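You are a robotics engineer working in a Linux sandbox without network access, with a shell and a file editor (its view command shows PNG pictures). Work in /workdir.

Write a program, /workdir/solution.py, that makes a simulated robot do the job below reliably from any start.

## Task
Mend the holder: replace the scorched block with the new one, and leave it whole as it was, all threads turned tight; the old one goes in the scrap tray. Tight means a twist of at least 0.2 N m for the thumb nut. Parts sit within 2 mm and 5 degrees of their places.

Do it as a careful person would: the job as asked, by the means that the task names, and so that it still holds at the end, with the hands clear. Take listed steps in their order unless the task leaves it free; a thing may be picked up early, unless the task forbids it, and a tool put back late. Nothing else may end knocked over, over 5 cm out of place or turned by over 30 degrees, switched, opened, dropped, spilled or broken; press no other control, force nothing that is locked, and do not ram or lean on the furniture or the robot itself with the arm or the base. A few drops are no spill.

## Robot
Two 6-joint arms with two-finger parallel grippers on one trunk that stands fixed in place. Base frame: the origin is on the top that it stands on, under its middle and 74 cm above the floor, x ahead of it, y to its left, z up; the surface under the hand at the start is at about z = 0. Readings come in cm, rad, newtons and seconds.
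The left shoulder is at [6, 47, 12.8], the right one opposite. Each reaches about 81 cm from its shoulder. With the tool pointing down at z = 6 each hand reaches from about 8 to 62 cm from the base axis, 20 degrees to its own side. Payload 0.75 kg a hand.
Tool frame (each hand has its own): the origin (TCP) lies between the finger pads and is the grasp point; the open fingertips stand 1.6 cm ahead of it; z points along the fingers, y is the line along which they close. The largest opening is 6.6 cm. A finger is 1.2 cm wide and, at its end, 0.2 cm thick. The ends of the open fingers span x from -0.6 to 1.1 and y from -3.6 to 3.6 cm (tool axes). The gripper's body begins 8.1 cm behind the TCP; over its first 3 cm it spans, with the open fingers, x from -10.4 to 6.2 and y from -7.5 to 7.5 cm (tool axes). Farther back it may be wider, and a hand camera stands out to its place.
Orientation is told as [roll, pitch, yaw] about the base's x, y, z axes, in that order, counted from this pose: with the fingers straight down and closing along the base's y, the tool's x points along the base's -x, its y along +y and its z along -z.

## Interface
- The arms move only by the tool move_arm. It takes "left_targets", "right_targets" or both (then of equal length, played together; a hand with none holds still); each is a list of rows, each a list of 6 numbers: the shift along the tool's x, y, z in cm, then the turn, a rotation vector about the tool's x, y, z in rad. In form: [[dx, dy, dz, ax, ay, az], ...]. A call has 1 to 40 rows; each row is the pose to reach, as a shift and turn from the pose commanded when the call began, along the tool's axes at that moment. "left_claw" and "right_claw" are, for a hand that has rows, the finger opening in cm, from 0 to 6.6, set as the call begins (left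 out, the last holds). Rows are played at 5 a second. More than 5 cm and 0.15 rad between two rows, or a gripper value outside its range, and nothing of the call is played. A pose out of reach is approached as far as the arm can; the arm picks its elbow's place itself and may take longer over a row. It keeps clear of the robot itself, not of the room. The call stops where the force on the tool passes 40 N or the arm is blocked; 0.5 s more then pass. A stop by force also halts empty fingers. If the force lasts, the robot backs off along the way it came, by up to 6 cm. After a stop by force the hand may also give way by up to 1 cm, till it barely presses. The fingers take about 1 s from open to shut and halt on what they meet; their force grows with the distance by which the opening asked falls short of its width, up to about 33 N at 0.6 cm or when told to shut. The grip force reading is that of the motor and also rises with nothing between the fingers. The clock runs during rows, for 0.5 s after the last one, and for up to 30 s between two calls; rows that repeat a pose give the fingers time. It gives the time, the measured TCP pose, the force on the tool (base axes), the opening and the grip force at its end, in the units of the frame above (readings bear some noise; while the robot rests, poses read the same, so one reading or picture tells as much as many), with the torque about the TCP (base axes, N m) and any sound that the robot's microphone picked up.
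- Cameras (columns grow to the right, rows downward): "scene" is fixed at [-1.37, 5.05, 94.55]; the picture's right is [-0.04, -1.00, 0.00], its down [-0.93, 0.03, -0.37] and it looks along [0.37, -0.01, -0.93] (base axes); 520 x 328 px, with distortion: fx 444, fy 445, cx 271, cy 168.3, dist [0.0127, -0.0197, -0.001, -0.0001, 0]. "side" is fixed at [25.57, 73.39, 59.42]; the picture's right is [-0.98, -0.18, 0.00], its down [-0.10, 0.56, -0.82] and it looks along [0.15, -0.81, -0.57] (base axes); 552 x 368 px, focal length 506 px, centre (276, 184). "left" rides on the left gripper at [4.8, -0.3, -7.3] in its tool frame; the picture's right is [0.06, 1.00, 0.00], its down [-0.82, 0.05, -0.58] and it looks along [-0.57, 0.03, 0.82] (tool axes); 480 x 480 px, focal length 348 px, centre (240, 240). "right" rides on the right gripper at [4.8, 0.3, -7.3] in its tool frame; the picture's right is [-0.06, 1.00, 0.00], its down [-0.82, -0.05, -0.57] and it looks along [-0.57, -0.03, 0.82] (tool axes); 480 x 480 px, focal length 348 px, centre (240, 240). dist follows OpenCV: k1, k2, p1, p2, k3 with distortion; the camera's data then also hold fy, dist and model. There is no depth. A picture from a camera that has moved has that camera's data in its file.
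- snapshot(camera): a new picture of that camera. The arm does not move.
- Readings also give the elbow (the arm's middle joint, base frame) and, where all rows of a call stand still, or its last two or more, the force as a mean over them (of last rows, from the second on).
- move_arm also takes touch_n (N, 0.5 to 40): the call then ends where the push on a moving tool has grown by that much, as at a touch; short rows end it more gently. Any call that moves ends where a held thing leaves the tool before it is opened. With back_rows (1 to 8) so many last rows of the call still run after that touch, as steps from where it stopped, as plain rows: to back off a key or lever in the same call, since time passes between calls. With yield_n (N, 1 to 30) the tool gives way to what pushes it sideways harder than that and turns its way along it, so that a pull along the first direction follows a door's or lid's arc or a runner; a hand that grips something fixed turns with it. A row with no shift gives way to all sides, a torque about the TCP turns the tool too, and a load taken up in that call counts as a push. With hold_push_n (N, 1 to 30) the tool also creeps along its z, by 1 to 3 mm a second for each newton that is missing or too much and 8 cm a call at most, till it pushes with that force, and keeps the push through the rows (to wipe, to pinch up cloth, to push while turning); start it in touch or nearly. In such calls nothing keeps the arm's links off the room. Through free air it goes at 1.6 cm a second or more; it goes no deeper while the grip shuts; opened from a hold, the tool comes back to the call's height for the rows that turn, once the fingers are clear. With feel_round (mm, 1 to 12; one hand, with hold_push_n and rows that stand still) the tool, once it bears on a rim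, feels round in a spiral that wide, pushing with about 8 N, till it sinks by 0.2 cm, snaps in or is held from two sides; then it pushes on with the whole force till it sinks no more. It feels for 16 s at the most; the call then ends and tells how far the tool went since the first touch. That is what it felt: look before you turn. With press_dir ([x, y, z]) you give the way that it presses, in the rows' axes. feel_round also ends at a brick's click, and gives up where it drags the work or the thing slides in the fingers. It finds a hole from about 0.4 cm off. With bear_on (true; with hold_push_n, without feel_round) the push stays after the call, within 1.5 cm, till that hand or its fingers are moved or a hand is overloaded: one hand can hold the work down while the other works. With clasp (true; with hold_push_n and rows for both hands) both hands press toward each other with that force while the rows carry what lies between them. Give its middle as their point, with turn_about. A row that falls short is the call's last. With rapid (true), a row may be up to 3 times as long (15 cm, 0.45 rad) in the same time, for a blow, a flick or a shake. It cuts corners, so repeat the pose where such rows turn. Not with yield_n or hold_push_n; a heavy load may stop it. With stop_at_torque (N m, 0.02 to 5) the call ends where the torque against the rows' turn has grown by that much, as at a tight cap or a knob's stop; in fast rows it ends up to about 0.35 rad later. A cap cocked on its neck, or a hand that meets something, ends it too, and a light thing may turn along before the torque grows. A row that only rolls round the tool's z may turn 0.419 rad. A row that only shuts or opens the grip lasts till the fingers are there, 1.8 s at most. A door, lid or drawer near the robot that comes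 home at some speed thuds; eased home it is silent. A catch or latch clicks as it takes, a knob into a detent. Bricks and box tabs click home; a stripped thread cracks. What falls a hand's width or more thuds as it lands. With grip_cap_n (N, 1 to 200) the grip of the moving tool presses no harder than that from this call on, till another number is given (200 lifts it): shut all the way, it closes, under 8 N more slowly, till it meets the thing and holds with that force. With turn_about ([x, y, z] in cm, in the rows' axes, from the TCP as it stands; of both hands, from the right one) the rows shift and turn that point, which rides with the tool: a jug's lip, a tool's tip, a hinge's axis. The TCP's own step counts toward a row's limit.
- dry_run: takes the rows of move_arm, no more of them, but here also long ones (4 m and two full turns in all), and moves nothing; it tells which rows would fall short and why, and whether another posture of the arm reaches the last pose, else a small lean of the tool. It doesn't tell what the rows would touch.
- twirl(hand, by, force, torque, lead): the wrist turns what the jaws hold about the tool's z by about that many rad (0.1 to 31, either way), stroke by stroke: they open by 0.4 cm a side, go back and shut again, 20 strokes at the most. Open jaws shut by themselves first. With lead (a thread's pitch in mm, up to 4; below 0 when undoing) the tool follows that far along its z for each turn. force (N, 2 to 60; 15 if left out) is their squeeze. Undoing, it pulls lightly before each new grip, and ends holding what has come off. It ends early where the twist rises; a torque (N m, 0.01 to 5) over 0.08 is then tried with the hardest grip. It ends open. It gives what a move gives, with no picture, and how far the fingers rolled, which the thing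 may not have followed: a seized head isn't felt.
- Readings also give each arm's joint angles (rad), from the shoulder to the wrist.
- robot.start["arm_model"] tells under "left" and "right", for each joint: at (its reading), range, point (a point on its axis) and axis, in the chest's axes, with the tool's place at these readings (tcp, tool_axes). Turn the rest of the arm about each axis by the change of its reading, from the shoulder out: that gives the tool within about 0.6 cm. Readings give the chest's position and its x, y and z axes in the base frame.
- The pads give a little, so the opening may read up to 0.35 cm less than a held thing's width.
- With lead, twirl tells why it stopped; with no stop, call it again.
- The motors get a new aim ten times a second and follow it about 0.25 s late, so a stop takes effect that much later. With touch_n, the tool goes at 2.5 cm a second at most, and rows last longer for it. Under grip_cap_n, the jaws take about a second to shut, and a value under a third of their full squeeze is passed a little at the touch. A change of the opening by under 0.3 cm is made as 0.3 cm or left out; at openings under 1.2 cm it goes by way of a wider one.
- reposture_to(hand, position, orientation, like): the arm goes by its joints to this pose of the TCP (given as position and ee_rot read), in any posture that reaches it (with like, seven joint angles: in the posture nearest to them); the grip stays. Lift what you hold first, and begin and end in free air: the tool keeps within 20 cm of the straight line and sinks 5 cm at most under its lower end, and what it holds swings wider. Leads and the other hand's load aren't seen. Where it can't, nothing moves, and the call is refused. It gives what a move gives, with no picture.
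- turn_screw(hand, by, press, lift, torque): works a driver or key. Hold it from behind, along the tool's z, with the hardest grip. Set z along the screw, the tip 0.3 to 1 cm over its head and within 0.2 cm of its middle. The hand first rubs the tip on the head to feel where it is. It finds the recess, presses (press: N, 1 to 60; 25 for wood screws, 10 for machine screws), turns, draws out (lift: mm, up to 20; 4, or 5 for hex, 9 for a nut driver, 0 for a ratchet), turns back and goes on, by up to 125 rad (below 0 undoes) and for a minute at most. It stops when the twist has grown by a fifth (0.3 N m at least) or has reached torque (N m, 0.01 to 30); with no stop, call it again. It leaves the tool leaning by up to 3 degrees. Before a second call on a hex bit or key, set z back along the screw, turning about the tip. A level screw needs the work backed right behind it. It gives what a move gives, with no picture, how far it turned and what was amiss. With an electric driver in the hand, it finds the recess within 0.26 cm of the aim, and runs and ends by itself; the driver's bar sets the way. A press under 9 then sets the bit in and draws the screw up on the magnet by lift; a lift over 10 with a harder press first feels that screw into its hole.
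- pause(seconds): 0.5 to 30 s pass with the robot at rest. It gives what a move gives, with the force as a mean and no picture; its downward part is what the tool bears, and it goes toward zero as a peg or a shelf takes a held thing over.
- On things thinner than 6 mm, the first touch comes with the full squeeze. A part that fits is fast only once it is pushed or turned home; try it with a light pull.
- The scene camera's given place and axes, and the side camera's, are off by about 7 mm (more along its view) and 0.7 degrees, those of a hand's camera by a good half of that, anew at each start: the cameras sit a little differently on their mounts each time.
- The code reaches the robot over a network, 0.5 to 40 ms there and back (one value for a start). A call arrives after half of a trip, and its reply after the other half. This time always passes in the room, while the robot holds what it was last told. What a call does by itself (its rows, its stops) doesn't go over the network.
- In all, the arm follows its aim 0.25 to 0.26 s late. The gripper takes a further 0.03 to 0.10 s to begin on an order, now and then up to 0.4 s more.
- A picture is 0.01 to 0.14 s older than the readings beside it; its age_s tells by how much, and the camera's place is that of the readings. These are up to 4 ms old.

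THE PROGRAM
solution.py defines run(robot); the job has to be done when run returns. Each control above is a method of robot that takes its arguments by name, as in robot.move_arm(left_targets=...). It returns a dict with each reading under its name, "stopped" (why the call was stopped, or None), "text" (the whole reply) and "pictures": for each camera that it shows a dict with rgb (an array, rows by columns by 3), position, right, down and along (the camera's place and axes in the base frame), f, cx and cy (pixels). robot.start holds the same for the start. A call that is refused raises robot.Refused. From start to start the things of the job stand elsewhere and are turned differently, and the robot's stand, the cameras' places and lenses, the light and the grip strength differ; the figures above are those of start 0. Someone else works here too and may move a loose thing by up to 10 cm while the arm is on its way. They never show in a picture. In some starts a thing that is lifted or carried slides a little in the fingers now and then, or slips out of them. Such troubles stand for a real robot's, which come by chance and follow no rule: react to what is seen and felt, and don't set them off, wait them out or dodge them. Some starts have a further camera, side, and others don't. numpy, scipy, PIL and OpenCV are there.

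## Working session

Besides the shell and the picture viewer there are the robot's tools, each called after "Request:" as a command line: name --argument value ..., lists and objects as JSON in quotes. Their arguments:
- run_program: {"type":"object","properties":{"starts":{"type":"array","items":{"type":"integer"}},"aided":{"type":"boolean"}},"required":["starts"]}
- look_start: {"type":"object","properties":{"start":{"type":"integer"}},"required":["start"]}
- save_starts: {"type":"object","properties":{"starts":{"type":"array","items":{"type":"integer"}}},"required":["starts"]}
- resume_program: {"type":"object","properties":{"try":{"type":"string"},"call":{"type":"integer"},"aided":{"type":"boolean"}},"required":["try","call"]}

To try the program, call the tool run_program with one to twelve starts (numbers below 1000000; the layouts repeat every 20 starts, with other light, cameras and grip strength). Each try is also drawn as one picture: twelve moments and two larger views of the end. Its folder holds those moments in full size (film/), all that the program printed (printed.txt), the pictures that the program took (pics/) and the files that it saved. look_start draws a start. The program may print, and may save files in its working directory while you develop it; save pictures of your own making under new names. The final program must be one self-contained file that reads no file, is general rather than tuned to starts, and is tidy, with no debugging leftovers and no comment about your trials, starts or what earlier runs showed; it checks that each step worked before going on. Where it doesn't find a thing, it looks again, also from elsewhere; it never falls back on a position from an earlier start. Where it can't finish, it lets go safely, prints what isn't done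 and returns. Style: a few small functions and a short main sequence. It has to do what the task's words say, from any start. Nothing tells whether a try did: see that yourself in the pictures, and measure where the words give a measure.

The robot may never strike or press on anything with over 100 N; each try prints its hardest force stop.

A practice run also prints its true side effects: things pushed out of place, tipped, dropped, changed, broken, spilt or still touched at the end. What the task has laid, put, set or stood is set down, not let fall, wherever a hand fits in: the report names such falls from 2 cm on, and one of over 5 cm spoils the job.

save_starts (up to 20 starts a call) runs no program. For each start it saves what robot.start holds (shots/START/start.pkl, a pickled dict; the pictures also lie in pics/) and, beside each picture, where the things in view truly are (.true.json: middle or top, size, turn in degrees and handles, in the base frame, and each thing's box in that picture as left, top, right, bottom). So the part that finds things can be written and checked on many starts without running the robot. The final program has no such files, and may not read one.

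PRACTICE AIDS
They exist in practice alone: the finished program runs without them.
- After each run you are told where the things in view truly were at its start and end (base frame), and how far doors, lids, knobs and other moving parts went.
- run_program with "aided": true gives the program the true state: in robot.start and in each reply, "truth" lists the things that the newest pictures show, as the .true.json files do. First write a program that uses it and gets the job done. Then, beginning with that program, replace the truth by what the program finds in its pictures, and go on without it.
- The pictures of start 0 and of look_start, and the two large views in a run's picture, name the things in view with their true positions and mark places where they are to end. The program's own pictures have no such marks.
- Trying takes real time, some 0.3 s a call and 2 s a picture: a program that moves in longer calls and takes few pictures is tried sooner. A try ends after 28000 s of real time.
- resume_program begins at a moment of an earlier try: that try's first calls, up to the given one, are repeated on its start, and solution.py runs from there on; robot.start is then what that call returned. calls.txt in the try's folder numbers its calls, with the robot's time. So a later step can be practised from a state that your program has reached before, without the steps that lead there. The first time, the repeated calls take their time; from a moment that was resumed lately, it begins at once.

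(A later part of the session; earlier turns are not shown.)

```bash
cd /workdir; cat src/50_bench.py
```

```text
# ---------------------------------------------------------------- the bench and what is on it

class Part:
    """A loose thing, which looks the same at each of its turns about z.

    seat is its pose on the holder, depth how far it sinks into that, and rise how far above it a nut now is.
    """

    def __init__(self, name, shape, colour, turns, seat=(0, 0, 0), depth=0.0, grip_height=0.0, grip_turns=0, seated=True):
        self.name, self.shape, self.colour, self.seated = name, shape, colour, seated
        self.seat, self.depth, self.place = pose(seat), depth, None
        self.last, self.level, self.rise, self.refuted = pose(), 0.0, 0.0, []
        self.turns = [spin(2 * np.pi * k / turns) for k in range(turns)]
        self.grips = [pose((0, 0, grip_height)) @ spin(2 * np.pi * k / grip_turns) @ DOWN for k in range(grip_turns)]

    def lose(self):
        self.last, self.place = self.place, None

    def refute(self):
        self.refuted.append(self.place)
        self.lose()

    def width(self, grip):
        """The part's size between the fingers of a tool at this pose in its frame."""
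        return np.ptp(rim(self.shape.solids[-1], 0)[0] @ grip[:3, 1])


def hand_points(opening):
    """Points on the open fingers and on the underside of the gripper, in the tool frame."""
    fingers = [(x, side * (opening / 2 + y), 1.66 - up) for up in (0, 0.6, 1.2, 2, 3, 4.5, 6, 8) for side in (1, -1)
               for x in np.linspace(-0.16 - 0.37 * up, 0.83 + 0.2 * up, 3) for y in (0, 0.17 + 0.43 * up)]
    return np.array(fingers + [(x, y, -8.1) for x in np.linspace(-10.4, 6.2, 9) for y in np.linspace(-7.5, 7.5, 9)])


def levelled(T, z=None):
    return pose((*T[:2, 3], T[2, 3] if z is None else z), (0, 0, heading(T)))


def apart(A, B):
    return norm((A - B)[:2, 3])


def aligned(T, turns, like):
    """Of the equivalent turns of T, the one that heads most nearly like that pose."""
    return max((T @ turn for turn in turns), key=lambda U: U[:3, 0] @ like[:3, 0])


class Bench:
    """Both arms, and where everything is believed to be."""

    def __init__(self, robot):
        self.robot, self.arms = robot, [Arm(robot, "left"), Arm(robot, "right")]
        self.holder, self.plan, self.taboo = None, None, []
        self.nuts = [Part("thumb nut", NUT, "brass", 8, (0, y, 3.8), STUD_TOP - 3.8, 2.0, 8) for y in STUDS]
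        self.nest = Part("nest", NEST, "blue", 1, (0, 0, 2.4), STUD_TOP - 2.4, 3.4, 2)
        self.old = Part("scorched block", BLOCK, "brown", 2, (0, 0, 1.4), 1.0, 3.0, 4)
        self.new = Part("new block", BLOCK, "white", 2, (0, 0, 1.4), 1.0, 3.0, 4, seated=False)
        self.tray = Part("scrap tray", TRAY, "red", 2, seated=False)
        self.parts = [*self.nuts, self.nest, self.old, self.new, self.tray]

    # -- what is where

    def holder_shape(self):
        """The holder with the parts that now show on it."""
        shown = [p for p in self.parts if p.seated and not (self.nest.seated and p.shape is BLOCK)]
        return Shape(BASE.solids + [b for p in shown for b in shifted(p.shape.solids, raised(p.seat, p.rise))],
                     BASE.marks + [b for p in shown for b in shifted(p.shape.marks, raised(p.seat, p.rise))], feet=False)

    def heights(self, without=None):
        """A height map of everything; furniture is taken to rise steeply from its outline."""
        layers = [np.minimum(2 * depth_in(self.plan.furniture), 27), 40 * (norm(GRID) < 4), relief(BASE.solids, self.holder)]
        for part in self.parts:
            if part is not without and part.place is not None:
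                layers.append(relief(part.shape.solids + PINS * (part.shape is BLOCK), part.place))
                if part is self.tray:
                    layers[-1][depth_in(layers[-1]) > 0.7] = TRAY_FLOOR
        return np.float32(np.max(layers, 0))

    def plans(self):
        """Maps of the table: the scene camera's and then, while more are asked for, the hand cameras'."""
        for arm in self.arms:
            self.rest(arm)
        picture = self.robot.snapshot(camera="scene")["pictures"]["scene"]
        self.plan = Plan(picture, camera_pose(picture), self.holder)
        yield self.plan
        for arm in self.arms:
            for x, y, yaw in (16, 20, -0.4), (24, 6, 0), (32, 16, -1.5):
                arm.go(pose((x, y * arm.outward, 24), (0, 0, yaw * arm.outward)) @ DOWN)
                yield Plan(arm.picture(), arm.tool() @ arm.mount(), self.holder)
            self.rest(arm)

    def find_holder(self):
        for plan in self.plans():
            holder = plan.find_holder()
            if holder is not None:
                return holder
        raise Trouble("the holder with its nest and nuts is not in sight")

    def survey(self, *wanted):
        """Update the loose things' places, and keep looking until the wanted ones are found."""
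        loose = [part for part in self.parts if not part.seated]
        for plan in self.plans():
            found = {part: plan.candidates(part.colour, part.shape.size) for part in loose}
            for part in loose:
                if plan is self.plan and part.place is not None and all(apart(T, part.place) > 1.5 for T in found[part]):
                    part.lose()
            for part in loose:
                if part.place is None:
                    self.adopt(part, found[part])
            missing = [part.name for part in wanted if part.place is None]
            if not missing:
                return
        raise Trouble(f"the {missing[0]} is not in sight")

    def adopt(self, part, candidates):
        """Take the likeliest candidate that no other part claims."""
        taken = [p.place for p in self.parts if p.colour == part.colour and p.place is not None]
        free = [T for T in candidates if all(apart(T, other) > 2 for other in taken)]
        free.sort(key=lambda T: sum(apart(T, other) < 2 for other in part.refuted)
                  + 3 * all(not arm.reaches(levelled(T, 4) @ DOWN) for arm in self.arms))
        if free:
            part.place = aligned(free[0], [pose(), spin(np.pi)], part.last)
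            part.level = float(self.heights(part)[cells(part.place[:3, 3])]) if part is not self.tray else 0.0
            part.place = levelled(part.place, part.level)

    def sight(self, arm, part):
        """Find a lying part near its believed place in the hand camera, and refine that place."""
        view, camera = self.look(arm)
        match, place = self.match(view, camera, part, part.level, 60)
        if match < 0.7 and part is not self.tray:
            near = self.heights(part)[norm(GRID - part.place[:2, 3]) < 3]
            levels = [level for level in np.unique(near) if (near == level).sum() > 25]
            match, place = max([(match + 0.1, place)] + [self.match(view, camera, part, level, 100) for level in levels], key=lambda m: m[0])
        if match > 0.5:
            part.place, part.level = aligned(place, part.turns, part.place), min(
                np.unique(self.heights(part)), key=lambda level: abs(level - place[2, 3]))
        return match > 0.5

    @staticmethod
    def match(view, camera, part, level, reach):
        """The best fit of a part that lies at this level: how well it matches, and its pose."""
        guess, high = levelled(part.place, level), 0.8 * part.shape.size[2]
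        angles = {NUT: [0], BLOCK: range(0, 180, 6)}.get(part.shape, range(-15, 16, 3))
        found = camera @ view.search(part.shape, [inv(camera) @ guess @ spin(a) for a in np.radians(angles)], reach)
        ray = carried(found, np.array([0, 0, high])) - camera[:3, 3]
        found[:3, 3] = camera[:3, 3] + ray * (level + high - camera[2, 3]) / ray[2]
        seen, _, match = view.fit(part.shape, inv(camera) @ levelled(found, level), doubt(0.5, 0.5, 0.3, 0.5, 0.5, 5))
        return match * (view.share(part.colour, part.shape, seen) > 0.25), camera @ seen

    def sight_holder(self, arm):
        """The holder's pose as this arm's camera has it from here."""
        view, camera = self.look(arm)
        seen, _, match = view.fit(self.holder_shape(), inv(camera) @ self.holder, doubt(0.1, 0.1, 0.1, 0.3, 0.3, 0.3))
        return camera @ seen if match > 0.4 else self.holder

    def sits(self, arm, part):
        """Whether the hand camera shows the part on its seat."""
        seat = self.sight_holder(arm) @ part.seat
        view, camera = arm.look()
        top = Shape(part.shape.solids, part.shape.marks, feet=False)
        seen, _, match = view.fit(top, inv(camera) @ seat, doubt(0.03, 0.03, 0.1, 0.5, 0.5, 1), reaches=(4, 3, 2, 2))
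        return match > 0.5 and norm((camera @ seen - seat)[:3, 3]) < 0.25

    def look(self, arm):
        """A hand picture. A held part, which may have slid or tipped between the pads, is measured and masked."""
        view, camera = arm.look()
        if arm.part:
            shape, tool, held = arm.part.shape, inv(arm.mount()), inv(arm.grip)
            guesses = [tool @ nudged(held, np.r_[0, 0, dz, 0, tilt, 0]) for dz in (0, 0.4) for tilt in np.arange(-3, 4) * 0.1]
            seen, _, match = view.fit(shape, tool @ held, doubt(0.2, 0.2, 0.2, 2, 2, 1))
            slid, _, rival = view.fit(shape, view.search(shape, guesses, 40), doubt(0.3, 0.3, 0.3, 4, 4, 3))
            if max(match, rival) < 0.4:
                raise Trouble(f"the {arm.part.name} does not show in the fingers")
            arm.grip = inv(arm.mount() @ (slid if rival > match + 0.1 else seen))
            view.cover(view.silhouette(shape, tool @ inv(arm.grip)))
        return view, camera

    # -- getting about

    def rest(self, arm):
        """Lift the hand out of the way, in front of its own shoulder."""
        target = pose(arm.pivots[1] * (1, 1, 0) + (19, 0, 24)) @ DOWN
        if norm((arm.tool() - target)[:3, 3]) > 4:
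            if arm.tool()[2, 3] < 12:
                arm.go(raised(arm.tool(), 14 - arm.tool()[2, 3]))
            if self.holder is None:
                arm.go(target)
            else:
                self.travel(arm, target)

    def headroom(self, arm):
        """A function that tells how far the hand, with what it holds, must rise to clear everything at some poses."""
        heights, points = morph(self.heights(arm.part), cv2.MORPH_DILATE, 1.25), hand_points(arm.get("width"))
        if arm.part:
            points = np.vstack([points, carried(inv(arm.grip), arm.part.shape.hull)])

        def lift(poses):
            swept = np.vstack([carried(T, points) for T in poses])
            return max(0.0, (heights[cells(swept)] + 1.2 - swept[:, 2]).max())
        return lift

    def travel(self, arm, target, **options):
        """Go to a pose over whatever lies between, rolling the wrist where there is room for it."""
        for other in self.arms:
            if other is not arm and abs(target[1, 3]) < 40:
                self.rest(other)
        lift = self.headroom(arm)

        def leg(end):
            start, way = arm.tool(), gap(end, arm.tool())
            up = lift([nudged(start, way * share) for share in np.linspace(0, 1, 25)])
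            for T in [raised(start, up), raised(end, up), end] if up > 0.3 else [end]:
                self.expect_free(arm, arm.go(T, **options))

        joints = arm.inverse(target)
        wind = 0 if joints is None else arm.wrist(joints) - arm.wrist()
        if abs(wind) > 1:
            inward = (arm.pivots[1] + (19, 0, 0) - arm.tool()[:3, 3]) * (1, 1, 0)
            places = [pose(inward * share) @ arm.tool() for share in np.linspace(0, 1, 9)]
            lifts = [lift([T @ spin(a) for a in np.linspace(0, wind, 16)]) for T in places]
            best = int(np.argmin(lifts + 3 * np.arange(9)))
            if best or lifts[0]:
                leg(raised(places[best], lifts[best]))
            self.expect_free(arm, arm.roll(wind))
        leg(target)

    def expect_free(self, arm, stopped):
        """Check after a move that nothing was in the way and that a held part is still held."""
        part = arm.part
        if part and (arm.get("width") < part.width(arm.grip) - 0.7 or "left the tool" in (stopped or "")):
            part.last, part.place, arm.part = arm.tool() @ inv(arm.grip), None, None
            raise Trouble(f"the {part.name} slipped out of the fingers")
        if stopped:
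            raise Trouble("the hand met something on its way")

    def choose(self, part, goals=()):
        """The arm, grip and goal with most room for the hand; None if no arm reaches the part and a goal."""
        heights = self.heights(part)
        grown = [morph(heights, cv2.MORPH_DILATE, margin) for margin in (0, 0.25, 0.5, 0.75, 1, 1.5, 2)]

        def worth(arm, T, grip):
            points = carried(T @ grip, hand_points(part.width(grip) + 1))
            room = sum((layer[cells(points)] < points[:, 2]).all() for layer in grown)
            return np.sqrt(room) if room and arm.reaches(T @ grip) else -np.inf

        options = []
        for arm, grip in itertools.product(self.arms, part.grips):
            first = worth(arm, part.place, grip)
            for goal in (list(goals) or [part.place]) if first > 0 else ():
                last = worth(arm, goal, grip)
                if last > 0:
                    rolls = [arm.wrist(arm.inverse(arm.uncorrected(T @ grip))) for T in (part.place, goal)]
                    effort = 0.05 * (abs(rolls[0] - arm.wrist()) + abs(rolls[1] - rolls[0])) + 0.02 * norm(goal[:3, 3] - arm.pivots[1])
                    options.append((first + last - effort, arm, grip, goal))
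        return max(options, key=lambda o: o[0])[1:] if options else None

    def free_spot(self, arm, users):
        """A clear place near by for the held part, within reach of this arm and of the users."""
        part, here = arm.part, levelled(arm.tool() @ inv(arm.grip), 0)
        room = depth_in((self.heights(part) == 0) & self.plan.seen)
        footprint = carried(levelled(pose(), 0) @ spin(heading(here)), part.shape.hull)[:, :2]
        spots = GRID[::4, ::4].reshape(-1, 2)
        clear = room[cells(spots[:, None] + footprint)].min(1)
        cost = norm(spots - here[:2, 3]) - 6 * np.minimum(clear, 4.5) + 2 * np.maximum(0, 18 - norm(spots))
        for place in self.taboo:
            cost += 30 * (norm(spots - place[:2, 3]) < 6)
        for user in {arm, *users}:
            cost += 3 * np.maximum(0, norm(spots - user.pivots[1, :2]) - 53)
        for k in np.argsort(np.where(clear > 1.5, cost, np.inf))[:60]:
            T = pose((*spots[k], 0), (0, 0, heading(here)))
            if arm.reaches(T @ arm.grip) and all(any(u.reaches(T @ g) for g in part.grips) for u in users):
                return T
        raise Trouble(f"there is no free place for the {part.name}")
```

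```bash
cd /workdir; cat src/60_steps.py; cat dev/foot.py; cat dev/ed.py; cat mk.sh
```

```text
# ---------------------------------------------------------------- handling a part

def straddle(bench, part, goals=()):
    """Put open fingers round a part. Gives the arm and the goal, or None if no arm reaches both."""
    arm = None
    for _ in range(3):
        chosen = bench.choose(part, goals)
        if chosen is None:
            return None
        above = raised(part.place @ chosen[1], 5)
        if chosen[0] is arm and norm(gap(above, arm.tool())[3:]) < 0.8:
            break
        arm = chosen[0]
        bench.travel(arm, above, claw=6.6)
        refine(bench, arm, part)
    arm, grip, goal = chosen
    bench.expect_free(arm, arm.go(raised(part.place @ grip, 2.5), claw=min(part.width(grip) + 1.2, 6.6)))
    refine(bench, arm, part)
    bench.expect_free(arm, arm.settle(raised(part.place @ grip, 2), (0.15, 0.15, 0.3)))
    bench.expect_free(arm, arm.settle(part.place @ grip, (0.06 if part.shape is NUT else 0.12, 0.12, 0.1)))
    return arm, goal


def scout(bench, part):
    """Look at a lying part from well above, with the hand that is best placed for it."""
    options = []
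    for arm in bench.arms:
        lift = bench.headroom(arm)
        for yaw in np.arange(-3, 4) * 0.6:
            T = pose((*part.place[:2, 3], 6), (0, 0, yaw)) @ pose((-1.5, 0, 0)) @ DOWN
            T = raised(T, lift([T]) + 3)
            if arm.reaches(T, 0):
                options.append((T[2, 3] + abs(yaw) + 0.2 * apart(T, pose(arm.pivots[1])), arm, T))
    if not options:
        part.refute()
        raise Trouble(f"the {part.name} is out of reach")
    _, arm, T = min(options, key=lambda option: option[0])
    bench.travel(arm, T, claw=6.6)
    refine(bench, arm, part)


def refine(bench, arm, part):
    """Correct a part's place from the hand camera."""
    if part.seated:
        part.place = raised(bench.sight_holder(arm) @ part.seat, part.rise)
    elif not bench.sight(arm, part):
        part.refute()
        raise Trouble(f"the {part.name} is not where it was")


def grasp(arm, part):
    """Shut the fingers and check that the part is between them; gives the grip."""
    arm.jaws(0)
    grip = inv(part.place) @ arm.tool()
    if abs(arm.get("width") - part.width(grip)) > 0.4:
        raise Trouble(f"the fingers missed the {part.name}")
    return grip


def lift(bench, arm, part, grip, height):
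    """Draw a grasped part straight up."""
    arm.part, arm.grip, start = part, grip, arm.tool()
    part.seated, part.place, part.rise = False, None, 0.0
    for dz in np.linspace(0, height, int(height / 1.2) + 2)[1:]:
        bench.expect_free(arm, arm.glide(raised(start, dz), pace=0.5, free=False, touch_n=25))
    bench.look(arm)


def pick(bench, part, goals=()):
    """Pick a part up with an arm that reaches one of the goals; the other arm brings it over if need be."""
    if not part.seated:
        scout(bench, part)
    chosen = straddle(bench, part, goals)
    if chosen is None and goals:
        users = [a for a in bench.arms if any(a.reaches(goal @ grip) for goal in goals for grip in part.grips)]
        park(bench, pick(bench, part)[0], users[:1])
        chosen = straddle(bench, part, goals)
    if chosen is None:
        raise Trouble(f"the {part.name} is out of reach")
    lift(bench, chosen[0], part, grasp(chosen[0], part), part.depth + 1.2 if part.seated else 1.1)
    return chosen


def release(arm, place):
    """Stop pressing, let go of the held part, which stays at this place, and draw back."""
    part, arm.part = arm.part, None
    part.place = place
    arm.glide(arm.tool(), free=False)
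    arm.jaws(part.width(arm.grip) + 1.2)
    arm.glide(raised(arm.tool(), 3))


def set_down(bench, arm, place):
    """Lower the held part until it stands, and let go."""
    part = arm.part
    bench.travel(arm, raised(place, 1.5) @ arm.grip)
    bench.look(arm)
    bench.expect_free(arm, arm.settle(raised(place, 0.6) @ arm.grip, (0.2, 0.2, 0.3)))
    arm.glide(raised(place, -1.2) @ arm.grip, pace=0.25, free=False, touch_n=4)
    bench.expect_free(arm, None)
    if (arm.tool() @ inv(arm.grip))[2, 3] > place[2, 3] + 0.8:
        bench.taboo.append(place)
        raise Trouble(f"something lies where the {part.name} was to go")
    part.level = place[2, 3]
    release(arm, levelled(arm.tool() @ inv(arm.grip), part.level))


def park(bench, arm, users=()):
    set_down(bench, arm, bench.free_spot(arm, users))


def aside(attempt):
    """Offsets of the aim that spiral outward from try to try."""
    return pose(0.1 * attempt ** 0.5 * np.array([np.cos(2.4 * attempt), np.sin(2.4 * attempt), 0]))


def press(bench, arm, target):
    """Lower the held part toward a tool pose, stirring it under a push where it sticks; gives the height left."""
    left = (arm.tool() - target)[2, 3]
    for _ in range(7):
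        before = left
        arm.glide(raised(target, max(left - 0.8, -0.3)), pace=0.3, free=False)
        if (arm.tool() - target)[2, 3] > max(before - 0.45, 0.15):
            arm.bear(target, 9)
            arm.stir()
        bench.expect_free(arm, None)
        left = (arm.tool() - target)[2, 3]
        say('press', round(left, 2), mmdeg(gap(target, arm.tool())), arm.get('wrist_force'))
        if left < 0.15 or before - left < 0.15:
            break
    return left


def insert(bench, arm, turn):
    """Lower the held part into its seat, turned so, and let go."""
    part = arm.part
    bench.travel(arm, raised(bench.holder @ part.seat @ turn, part.depth + 1.3) @ arm.grip)
    for attempt in range(6):
        seat = bench.sight_holder(arm) @ part.seat @ turn
        target = aside(attempt) @ seat @ arm.grip
        bench.expect_free(arm, arm.settle(raised(target, part.depth + 0.4), (0.06, 0.06, 0.2)))
        if press(bench, arm, target) < 0.45:
            part.seated = True
            return release(arm, seat)
        arm.glide(raised(target, part.depth + 0.8), pace=0.5, free=False)
    raise Trouble(f"the {part.name} does not go onto its seat")


# ---------------------------------------------------------------- turning a nut

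STROKE, TIGHT = 5.2, 0.2
LEAD = PITCH * STROKE / 2 / np.pi


def turn(arm, nut, angle, **options):
    """One stroke with a new grip; positive angles screw on. Tells whether the nut resisted."""
    arm.jaws(3.6)
    arm.roll(-angle / 2 - arm.wrist())
    target = nut.place @ nut.grips[0]
    arm.settle(target @ spin(heading(inv(target) @ arm.tool())), (0.08, 0.12, 0.12), tries=4)
    grasp(arm, nut)
    stopped = arm.roll(angle, PITCH * angle / 2 / np.pi, **options)
    if stopped and "torque" not in stopped:
        raise Trouble("the fingers lost a thumb nut while turning it")
    step = np.clip(nut.rise - PITCH * angle / 2 / np.pi, 0, nut.depth) - nut.rise
    nut.place, nut.rise = raised(nut.place, step), nut.rise + step
    say('turn', angle, round(nut.rise, 2), arm.get('wrist_torque')[2], arm.get('grip_force'), truth_near(arm, nut))
    return bool(stopped) or arm.get("wrist_torque")[2] > 0.15


def held_fast(arm):
    """Pull lightly at the grasped nut; a nut that is on its thread does not follow."""
    start = arm.tool()
    arm.glide(raised(start, 0.7), pace=0.35, free=False)
    fast = (arm.tool() - start)[2, 3] + 0.03 * arm.get("wrist_force")[2] < 0.15
    say('pull', round((arm.tool() - start)[2, 3], 2), arm.get('wrist_force'))
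    if fast:
        arm.glide(start, free=False)
    return fast


def start_thread(bench, nut):
    """Bring a lying nut onto its stud and turn it until the thread holds it."""
    arm, _ = pick(bench, nut, [bench.holder @ nut.seat @ turn for turn in nut.turns])
    bench.travel(arm, raised(bench.holder @ nut.seat, nut.depth + 2) @ spin(heading(arm.tool() @ inv(arm.grip))) @ arm.grip)
    for attempt in range(5):
        bench.expect_free(arm, arm.roll(-STROKE / 2 - arm.wrist()))
        seat, held = bench.sight_holder(arm) @ nut.seat, inv(arm.grip)
        say('grip', held[:3, 3], np.degrees(held[:2, 2]))
        if norm(held[:2, 2]) > 0.12 or norm(held[:3, 3] - (0, 0, 2.1)) > 0.55:
            raise Trouble("a thumb nut sits askew in the fingers")
        target = aside(attempt) @ seat @ spin(heading(inv(seat) @ arm.tool() @ DOWN)) @ DOWN @ pose(-held[:3, 3])
        bench.expect_free(arm, arm.settle(raised(target, nut.depth + 0.35), (0.05, 0.05, 0.2)))
        arm.glide(raised(target, nut.depth - 0.25), pace=0.25, free=False)
        arm.bear(target, 9)
        say('down', mmdeg(gap(target, arm.tool())), arm.get('wrist_force'), truth_near(arm, nut))
        bench.expect_free(arm, arm.roll(STROKE, LEAD))
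        if held_fast(arm):
            arm.part, nut.seated, nut.rise = None, True, nut.depth - LEAD
            nut.place = raised(seat, nut.rise)
            return arm
        arm.glide(raised(arm.tool(), 0.4), free=False)
    raise Trouble("a thumb nut does not catch its thread")


# ---------------------------------------------------------------- steps of the job

def locate(bench):
    bench.holder = bench.find_holder()
    for part in bench.parts:
        part.place = bench.holder @ part.seat if part.seated else None


def calibrate(bench, arm):
    """Fit the fingers, then the holder from several sides, leaning the tool where it is far."""
    bench.survey()
    arm.forget()
    fingers, good, axis = 0, 0, np.cross(bench.holder[:3, 3] - arm.pivots[1], (0, 0, 1))
    for x, y, z, yaw, pitch in [(-2, 2, 11, 0, 0), (0, 9, 9, -1.5, 0), (3, 3, 9, -2.8, 0), (-1, 0, 6.5, 0, 0), (0, 3, 10, 0, 0.45)]:
        view = pose((x, y * arm.outward, z), (0, 0, yaw * arm.outward)) @ pose(turn=(0, pitch, 0)) @ DOWN
        leaned = [nudged(raised(bench.holder, 3), np.r_[0, 0, 0, axis / norm(axis) * lean]) @ view for lean in np.arange(0, 0.7, 0.1)]
        target = next((T for T in leaned if arm.reaches(T, 0)), None)
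        if target is not None:
            bench.travel(arm, target, claw=6.6)
            fingers += fingers < 2 and arm.learn_mount()
            good += arm.learn_from(bench.holder_shape(), bench.holder, reach=(90, 25, 25, 0, 0)[good])
    if good < 3 or not fingers:
        raise Trouble(f"the {arm.side} hand camera does not find the holder")


def reach_nut(bench, nut):
    chosen = straddle(bench, nut)
    if chosen is None:
        raise Trouble("a thumb nut is out of reach")
    return chosen[0]


def unscrew(bench, nut):
    bench.survey(nut)
    if nut.seated:
        arm = reach_nut(bench, nut)
        for _ in range(12):
            turn(arm, nut, -STROKE)
            if nut.rise > nut.depth - 2.5 * LEAD and not held_fast(arm):
                lift(bench, arm, nut, nut.grips[0], 0.7)
                return park(bench, arm)
        raise Trouble("a thumb nut does not come off")
    clear_away(bench, nut)


def clear_away(bench, part):
    """Move a part that is on the holder to the table."""
    bench.survey(part)
    if part.seated or part.level > 1:
        park(bench, pick(bench, part)[0])


def in_tray(bench):
    return (np.abs((inv(bench.tray.place) @ bench.old.place)[:2, 3]) < TRAY.size[:2] / 2 - 1).all()


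def scrap(bench):
    """Put the scorched block into the tray."""
    block, tray = bench.old, bench.tray
    bench.survey(block, tray)
    if not in_tray(bench):
        arm, goal = pick(bench, block, [raised(tray.place @ spin(a), TRAY_FLOOR) for a in np.arange(4) * np.pi / 2])
        bench.travel(arm, raised(goal, 5) @ arm.grip)
        inside = inv(tray.place) @ goal
        refine(bench, arm, tray)
        set_down(bench, arm, levelled(tray.place @ inside, TRAY_FLOOR))
        bench.survey(block, tray)
    if not in_tray(bench):
        raise Trouble("the scorched block is not in the tray")


def fit(bench, part):
    """Put the new block or the nest onto its seat."""
    bench.survey(part)
    arm, goal = pick(bench, part, [bench.holder @ part.seat @ turn for turn in part.turns])
    insert(bench, arm, inv(bench.holder @ part.seat) @ goal)
    if not bench.sits(arm, part):
        raise Trouble(f"the {part.name} does not sit in its place")


def tighten(arm, nut):
    """Short strokes at the hardest grip; long ones would let the fingers walk off the stopped nut."""
    twists = []
    while len(twists) < 5 and sum(twist > TIGHT + 0.05 for twist in twists) < 2:
        if not turn(arm, nut, 0.45) and twists:
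            break
        twists.append(arm.get("wrist_torque")[2])
    return max(twists) > TIGHT


def screw_on(bench, nut):
    bench.survey(nut)
    arm = reach_nut(bench, nut) if nut.seated else start_thread(bench, nut)
    tight = any(turn(arm, nut, STROKE, stop_at_torque=0.12) and tighten(arm, nut) for _ in range(12))
    arm.jaws(3.6)
    arm.glide(raised(arm.tool(), 3))
    if not (tight and bench.sits(arm, nut)):
        raise Trouble("a thumb nut is not down tight")


def inspect(bench):
    bench.find_holder()
    scrap(bench)


def let_go(bench):
    """Set down what the hands hold, open them and take them out of the way."""
    for arm in bench.arms:
        for _ in range(3):
            try:
                if arm.part:
                    park(bench, arm)
            except Trouble as trouble:
                print("While setting down:", trouble)
        if arm.part:
            arm.glide(raised(arm.tool(), -arm.tool()[2, 3]), pace=0.5, free=False, touch_n=4)
            release(arm, arm.tool() @ inv(arm.grip))
        elif arm.tool()[2, 3] < 10:
            arm.glide(arm.tool(), free=False)
            arm.jaws(max(arm.get("width") + 1, 3.6))
            arm.glide(raised(arm.tool(), 3))


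def attempt(bench, step, *things):
    """Do a step, starting it afresh after trouble; tells whether it worked."""
    for _ in range(6):
        try:
            step(bench, *things)
            return True
        except (Trouble, bench.robot.Refused) as trouble:
            print("Trouble:", trouble)
            let_go(bench)
    return False


def run(robot):
    bench = Bench(robot)
    steps = [("find the holder", locate),
             *[(f"calibrate the {arm.side} arm", calibrate, arm) for arm in bench.arms],
             *[("take off a thumb nut", unscrew, nut) for nut in bench.nuts],
             ("take off the nest", clear_away, bench.nest),
             ("scrap the scorched block", scrap),
             ("fit the new block", fit, bench.new),
             ("fit the nest", fit, bench.nest),
             *[("screw a thumb nut on tight", screw_on, nut) for nut in bench.nuts],
             ("check the result", inspect)]
    while steps and attempt(bench, *steps[0][1:]):
        steps.pop(0)
    for arm in bench.arms:
        bench.rest(arm)
    print("Not done: " + "; ".join(step[0] for step in steps) if steps else "The holder is mended.")


# ======== development only
import pickle, sys, time, traceback, functools
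np.set_printoptions(precision=2, suppress=True, linewidth=170)
class Log:
    def __init__(s, robot):
        s.r=robot; s.start=robot.start; s.Refused=robot.Refused; s.log=[('start',{},robot.start)]; s.notes=[]; s.text=[]
    def __getattr__(s,name):
        f=getattr(s.r,name)
        def g(**k):
            o=f(**k); s.log.append((name,k,o))
            if o.get('stopped'): say('STOP',o['stopped'].split(';')[0].replace('stopped in ','').replace('the force on the tool changed by as much as was asked','touch'))
            snd=[l for l in o.get('text','').split('\n') if 'sound' in l.lower() or 'heard' in l.lower()]
            if snd: say('SOUND',snd[0][:100])
            return o
        return g
    def save(s):
        for n,k,o in s.log:
            for p in o.get('pictures',{}).values():
                if 'rgb' in p: p['png']=cv2.imencode('.png',p.pop('rgb'))[1]
        pickle.dump(s.log,open('log.pkl','wb')); pickle.dump(s.notes,open('notes.pkl','wb')); open('trace.txt','w').write('\n'.join(s.text)+'\n')
LOG=None
def say(*a): LOG.text.append(' '.join(map(str,('[%d]'%(len(LOG.log)-1),)+a)))
def mmdeg(v): return np.r_[v[:3]*10,np.degrees(v[3:])].round(1)
def true_things(name):
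    for n,k,o in LOG.log[::-1]:
        if 'truth' in o and o.get('pictures'):
            return [(t['centre'],t['yaw'],t['tilt']) for t in o['truth'] if t['name']==name and 'centre' in t]
    return []
def truth_near(arm,part):
    if 'truth' not in LOG.start: return ''
    arm.picture(); T=arm.tool()
    return [x for x in true_things('thumb nut') if np.hypot(x[0][0]-T[0,3],x[0][1]-T[1,3])<4]
_fit=View.fit
def _fit2(s,shape,guess,d,*a,**k):
    out=_fit(s,shape,guess,d,*a,**k)
    name={id(NUT):'nut',id(NEST):'nest',id(BLOCK):'block',id(TRAY):'tray'}.get(id(shape),type(shape).__name__)
    LOG.notes.append(('fit',len(LOG.log)-1,s.outline(shape,out[0])[1],out[2],out[0],guess,name))
    say(' fit',name,round(out[2],2),mmdeg(twist(inv(guess)@out[0])))
    return out
View.fit=_fit2
_share=View.share
def _share2(s,*a):
    out=_share(s,*a); say(' share',a[0],round(out,2)); return out
View.share=_share2
def _traced(f):
    @functools.wraps(f)
    def g(*a,**k):
        say('>',f.__name__,*[getattr(x,'name',None) or getattr(x,'side',None) for x in a if isinstance(x,(Part,Arm))])
        try: return f(*a,**k)
        except Trouble as t:
            if not getattr(t,'told',0): say('TROUBLE',t); print('[%d]'%(len(LOG.log)-1),end=' '); t.told=1
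            raise
    return g
for _n in 'calibrate straddle pick set_down insert unscrew screw_on scrap fit clear_away inspect let_go start_thread stand_up scout'.split():
    if _n in globals(): globals()[_n]=_traced(globals()[_n])
Bench.survey=_traced(Bench.survey)
_run=run
def run(robot):
    global LOG
    LOG=Log(robot)
    try: _run(LOG)
    except Trouble: pass
    except Exception: say(traceback.format_exc()); print(traceback.format_exc()[-400:])
    finally: LOG.save()
def sub(path,a,b,cnt=1):
    path='/workdir/'+path; s=open(path).read(); assert a in s,(path,a); open(path,'w').write(s.replace(a,b,cnt))
def between(path,a,b,new):
    path='/workdir/'+path; s=open(path).read(); i=s.index(a); j=s.index(b,i+1) if b else len(s); open(path,'w').write(s[:i]+new+s[j:])
H,SH,V,M,A,B,ST=['src/'+n for n in '10_head.py 20_shapes.py 30_vision.py 35_map.py 40_arm.py 50_bench.py 60_steps.py'.split()]
#!/bin/sh
cd /workdir; cat src/[1-6]*.py dev/foot.py > solution.py; python3 -c "import solution"
```

```bash
cd /workdir; ls runs/ | tail -12; head -70 runs/017_start24/trace.txt; cat dev/fits.py; python3 dev/fits.py 17:24/6,7,10,11,14,19,21,48
```

```text
016_start35
016_start36
016_start37
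016_start38
017_start24
017_start26
017_start29
017_start31
017_start33
017_start36
017_start37
017_start39
[3] > calibrate left
[3] > survey
[6]  fit Fingers 0.34 [-1.   1.3  2.9 -0.1  0.4  0. ]
[7]  fit Shape 0.44 [ 3.6  0.7  1.3 -3.7 -4.1  0. ]
[10]  fit Fingers 0.32 [-0.8  1.   2.9 -0.1  0.3  0. ]
[11]  fit Shape 0.93 [-0.3 -9.8 -8.5 -1.8  2.5 -0.6]
[14]  fit Fingers 0.55 [ 0.2  0.3  1.2  0.1  0.4 -0. ]
[15]  fit Shape 0.83 [ 0.3  0.8 -2.2  0.4 -1.8  0.1]
[18]  fit Fingers 0.86 [ 0.3  0.3 -0.8 -0.2 -0.1  0.5]
[19]  fit Shape 0.6 [-1.1 -1.3 -0.4 -1.6  1.5 -0.2]
[21]  fit Shape 0.91 [-4.5  0.1  0.3 -1.7  0.6  0. ]
[21] > calibrate right
[21] > survey
[26]  fit Fingers 0.6 [ 0.2  0.3  0.7 -0.1  0.   0.4]
[27]  fit Shape 0.8 [-1.9 -0.8  0.8 -1.2  1.1  0.9]
[30]  fit Fingers 0.44 [ 0.  -0.6  0.4  0.2 -0.2  0.5]
[31]  fit Shape 0.87 [ 0.3 -2.4  0.9 -2.3 -0.5 -0.5]
[34]  fit Fingers 0.62 [ 0.2 -0.   0.2 -0.  -0.  -0.1]
[35]  fit Shape 0.59 [-0.6  0.2  0.6  0.6  0.4  0.3]
[38]  fit Shape 0.5 [-1.6  1.6  0.7  0.1  0.3  0.1]
[42]  fit Shape 0.59 [ 2.5  1.   0.6 -0.4 -0.  -0.1]
[42] > unscrew thumb nut
[42] > survey thumb nut
[46] > straddle thumb nut
[48]  fit Shape 0.32 [-0.1  0.5 -0.1 -0.1  0.  -0. ]
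[50]  fit Shape 0.32 [ 0.4  0.6  1.4  0.2 -0.  -0.2]
[52] STOP row 3 (left hand): touch
[52] TROUBLE the hand met something on its way
[52] > let_go
[55] > unscrew thumb nut
[55] > survey thumb nut
[58] > straddle thumb nut
[60]  fit Shape 0.38 [-0.2  0.8  0.4 -0.1 -0.1  0. ]
[62]  fit Shape 0.4 [ 0.7  0.8  1.1  0.2  0.2 -0.2]
[66] STOP row 4 (left hand): touch
[66] TROUBLE the hand met something on its way
[66] > let_go
[69] > unscrew thumb nut
[69] > survey thumb nut
[72] > straddle thumb nut
[74]  fit Shape 0.33 [ 0.1  0.3  0.4 -0.  -0.1  0. ]
[76]  fit Shape 0.43 [1.4 0.4 0.2 0.1 0.1 0.1]
[85] STOP row 1 (left hand): the force on the tool passed its limit at 40 N (the readings are from after the stop)
[85] TROUBLE the hand met something on its way
[85] > let_go
[88] > unscrew thumb nut
[88] > survey thumb nut
[91] > straddle thumb nut
[93]  fit Shape 0.39 [-0.1 -0.   0.5  0.1  0.   0. ]
[95]  fit Shape 0.39 [ 1.1  0.3  0.2  0.   0.1 -0. ]
[102] STOP row 2 (left hand): the force on the tool passed its limit at 40 N (the readings are from after the stop)
[102] TROUBLE the hand met something on its way
[102] > let_go
[105] > unscrew thumb nut
[105] > survey thumb nut
[108] > straddle thumb nut
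[110]  fit Shape 0.35 [ 0.1  0.6  0.3  0.  -0.1  0.1]
[112]  fit Shape 0.4 [ 1.3  0.3  0.1  0.   0.2 -0. ]
[120] STOP row 2 (left hand): the force on the tool passed its limit at 40 N (the readings are from after the stop)
[120] TROUBLE the hand met something on its way
[120] > let_go
[123] > unscrew thumb nut
[123] > survey thumb nut
[126] > straddle thumb nut
[128]  fit Shape 0.35 [-0.   0.5 -0.  -0.1 -0.   0. ]
[130]  fit Shape 0.41 [1.2 0.1 0.2 0.1 0.2 0.1]
[141] STOP row 3 (left hand): the force on the tool passed its limit at 40 N (the readings are from after the stop)
[142] STOP row 1 (left hand): touch
[145] turn -5.2 0.1 -0.1 32.6 [([29.5, 8.6, 4.7], 82.0, 0)]
[148] STOP row 1 (left hand): touch
import sys,glob; sys.path.insert(0,'/workdir/dev')
from sheet import *
def notes(run):
    a,_,b=run.partition(':'); return pickle.load(open(glob.glob(f'/workdir/runs/{int(a):03d}_start'+(b or '*'))[0]+'/notes.pkl','rb'))
def overlay(rgb,px,size=300,pad=15):
    px=px[(px>-30).all(1)&(px<510).all(1)]
    lo,hi=(px.min(0)-pad,px.max(0)+pad) if len(px) else (np.zeros(2),np.full(2,480)); k=size/max(hi-lo)
    im=cv2.warpAffine(rgb,np.array([[k,0,-lo[0]*k],[0,k,-lo[1]*k]]),(size,size),flags=cv2.INTER_CUBIC if k>1 else cv2.INTER_AREA)
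    for q in np.int32(np.round((px-lo)*k)): im[max(q[1],0):max(q[1]+2,0),max(q[0],0):max(q[0]+2,0)]=(255,0,0) if rgb[...,0].mean()<1.3*rgb[...,1].mean() else (0,255,0)
    return im
if __name__=='__main__':
    ims=[];lab=[]
    for arg in sys.argv[1:]:   # RUN:START/call,call[/name]
        run,calls,*name=arg.split('/'); log=load(run); N=notes(run)
        for c in map(int,calls.split(',')):
            rgb=list(log[c][2]['pictures'].values())[0]['rgb']; F=[n for n in N if n[0]=='fit' and n[1]==c and (not name or n[6]==name[0])]
            if not F or name==['raw']: ims.append(cv2.resize(rgb,(300,300),interpolation=cv2.INTER_AREA)); lab.append(c)
            for n in F[-2:]: ims.append(overlay(rgb,n[2])); lab.append('%d %.2f'%(c,n[3]))
    sheet(ims,'/workdir/view/a.png',min(4,len(ims)),lab)
```

View /workdir/view/a.png

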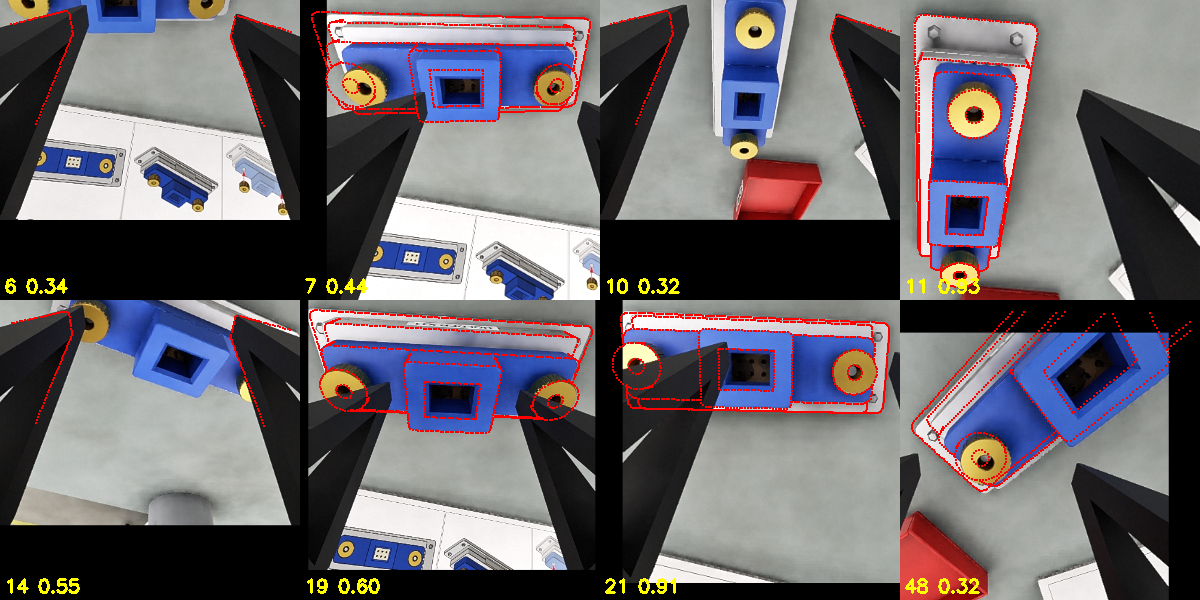

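```bash
cd /workdir; ls runs/ | tr '\n' ' '; cat dev/sheet.py; nproc; for r in runs/01[4-7]*; do echo -n "$r: "; awk '/> unscrew/{exit} /fit Fingers/{printf "F%s ",$4} /fit Shape/{printf "%s ",$4}' $r/trace.txt; echo; done
```

```text
002_start0 003_start0 004_start0 005_start10 005_start12 005_start18 005_start7 006_start0 007_start1 007_start2 007_start3 008_start0 009_start20 009_start21 009_start22 009_start23 009_start24 009_start25 009_start26 009_start27 009_start28 009_start29 010_start20 010_start27 010_start30 011_start20 011_start27 011_start30 012_start27 013_start27 014_start27 015_start27 016_start31 016_start32 016_start33 016_start34 016_start35 016_start36 016_start37 016_start38 017_start24 017_start26 017_start29 017_start31 017_start33 017_start36 017_start37 017_start39 import sys,pickle,numpy as np,cv2
def sheet(ims,out,cols=4,labels=None,scale=1):
    h=max(i.shape[0] for i in ims); w=max(i.shape[1] for i in ims)
    rows=-(-len(ims)//cols); g=np.zeros((rows*h,cols*w,3),np.uint8)
    for k,i in enumerate(ims):
        i=np.ascontiguousarray(i).copy()
        if labels: cv2.putText(i,str(labels[k]),(4,i.shape[0]-8),0,0.6,(255,255,0),2)
        g[k//cols*h:k//cols*h+i.shape[0],k%cols*w:k%cols*w+i.shape[1]]=i
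    if scale!=1: g=cv2.resize(g,None,fx=scale,fy=scale,interpolation=cv2.INTER_AREA if scale<1 else cv2.INTER_CUBIC)
    cv2.imwrite(out,g[...,::-1])
def load(run):
    import glob
    run=str(run); a,_,b=run.partition(':'); d=glob.glob(f'/workdir/runs/{int(a):03d}_start'+(b or '*'))[0]
    log=pickle.load(open(glob.glob(d+'/**/log.pkl',recursive=True)[0],'rb'))
    for n,k,o in log:
        for p in o.get('pictures',{}).values():
            if 'png' in p: p['rgb']=cv2.imdecode(p['png'],1)
    return log
if __name__=='__main__':
    log=load(sys.argv[1]); lo=int(sys.argv[2]) if len(sys.argv)>2 else 1; hi=int(sys.argv[3]) if len(sys.argv)>3 else 9999
    cols=int(sys.argv[4]) if len(sys.argv)>4 else 4; sc=float(sys.argv[5]) if len(sys.argv)>5 else 1
    ims=[];lab=[]
    for i,(n,k,o) in enumerate(log):
        if lo<=i<=hi:
            for c,p in o.get('pictures',{}).items(): ims.append(p['rgb']); lab.append(f'{i} {c}')
    sheet(ims,'/workdir/view/a.png',cols,lab,sc)
2
runs/014_start27: 
runs/015_start27: 
runs/016_start31: F0.9 0.91 F1.0 0.83 0.75 0.8 0.98 F0.78 0.92 F1.0 0.89 0.81 0.8 0.93 
runs/016_start32: F0.74 0.88 F1.0 0.91 0.79 0.82 0.97 F0.77 0.86 F1.0 0.91 0.76 0.83 0.97 
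runs/016_start33: F0.74 0.89 F1.0 0.92 0.81 0.87 0.99 F0.44 0.85 F0.43 0.61 F0.74 0.71 F0.95 0.83 0.77 
runs/016_start34: F1.0 0.87 F1.0 0.89 0.84 0.81 0.97 F0.55 0.89 F1.0 0.91 0.75 0.82 0.84 
runs/016_start35: F0.64 0.88 F0.45 0.94 0.79 0.84 0.95 F0.59 0.39 F0.83 0.93 0.48 0.71 0.93 
runs/016_start36: F1.0 0.89 F1.0 0.92 0.74 0.81 0.98 F1.0 0.89 F1.0 0.95 0.77 0.8 0.98 
runs/016_start37: F0.47 0.84 F1.0 0.84 0.77 0.8 0.97 F0.91 0.8 F1.0 0.87 0.85 0.83 0.98 
runs/016_start38: F0.56 0.89 F1.0 0.86 0.85 0.79 0.97 F0.51 0.9 F1.0 0.92 0.76 0.79 0.97 
runs/017_start24: F0.34 0.44 F0.32 0.93 F0.55 0.83 F0.86 0.6 0.91 F0.6 0.8 F0.44 0.87 F0.62 0.59 0.5 0.59 
runs/017_start26: F0.31 0.89 F0.61 0.88 F0.47 0.75 0.8 0.96 F0.53 0.38 F1.0 0.67 0.77 0.83 0.97 
runs/017_start29: F0.26 0.45 F0.24 0.94 F0.41 0.74 F0.43 0.83 F0.92 0.97 F1.0 0.87 F1.0 0.9 0.84 0.78 0.88 
runs/017_start31: F0.9 0.9 F1.0 0.85 0.74 0.8 0.98 F0.78 0.9 F1.0 0.88 0.81 0.8 0.93 
runs/017_start33: F0.73 0.89 F0.99 0.94 0.82 0.87 0.98 F0.42 0.86 F0.43 0.63 F0.82 0.67 F0.97 0.79 0.77 
runs/017_start36: F1.0 0.89 F1.0 0.92 0.73 0.85 0.98 F0.99 0.9 F1.0 0.94 0.77 0.82 0.99 
runs/017_start37: F0.47 0.85 F1.0 0.84 0.8 0.79 0.96 F0.92 0.82 F1.0 0.85 0.86 0.81 0.97 
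runs/017_start39: F0.43 0.88 F0.39 0.81 F0.99 0.87 F0.94 0.77 0.88 F0.95 0.87 F1.0 0.85 0.77 0.77 0.96 awk: fatal: cannot open file `runs/014_start27/trace.txt' for reading: No such file or directory
awk: fatal: cannot open file `runs/015_start27/trace.txt' for reading: No such file or directory
```

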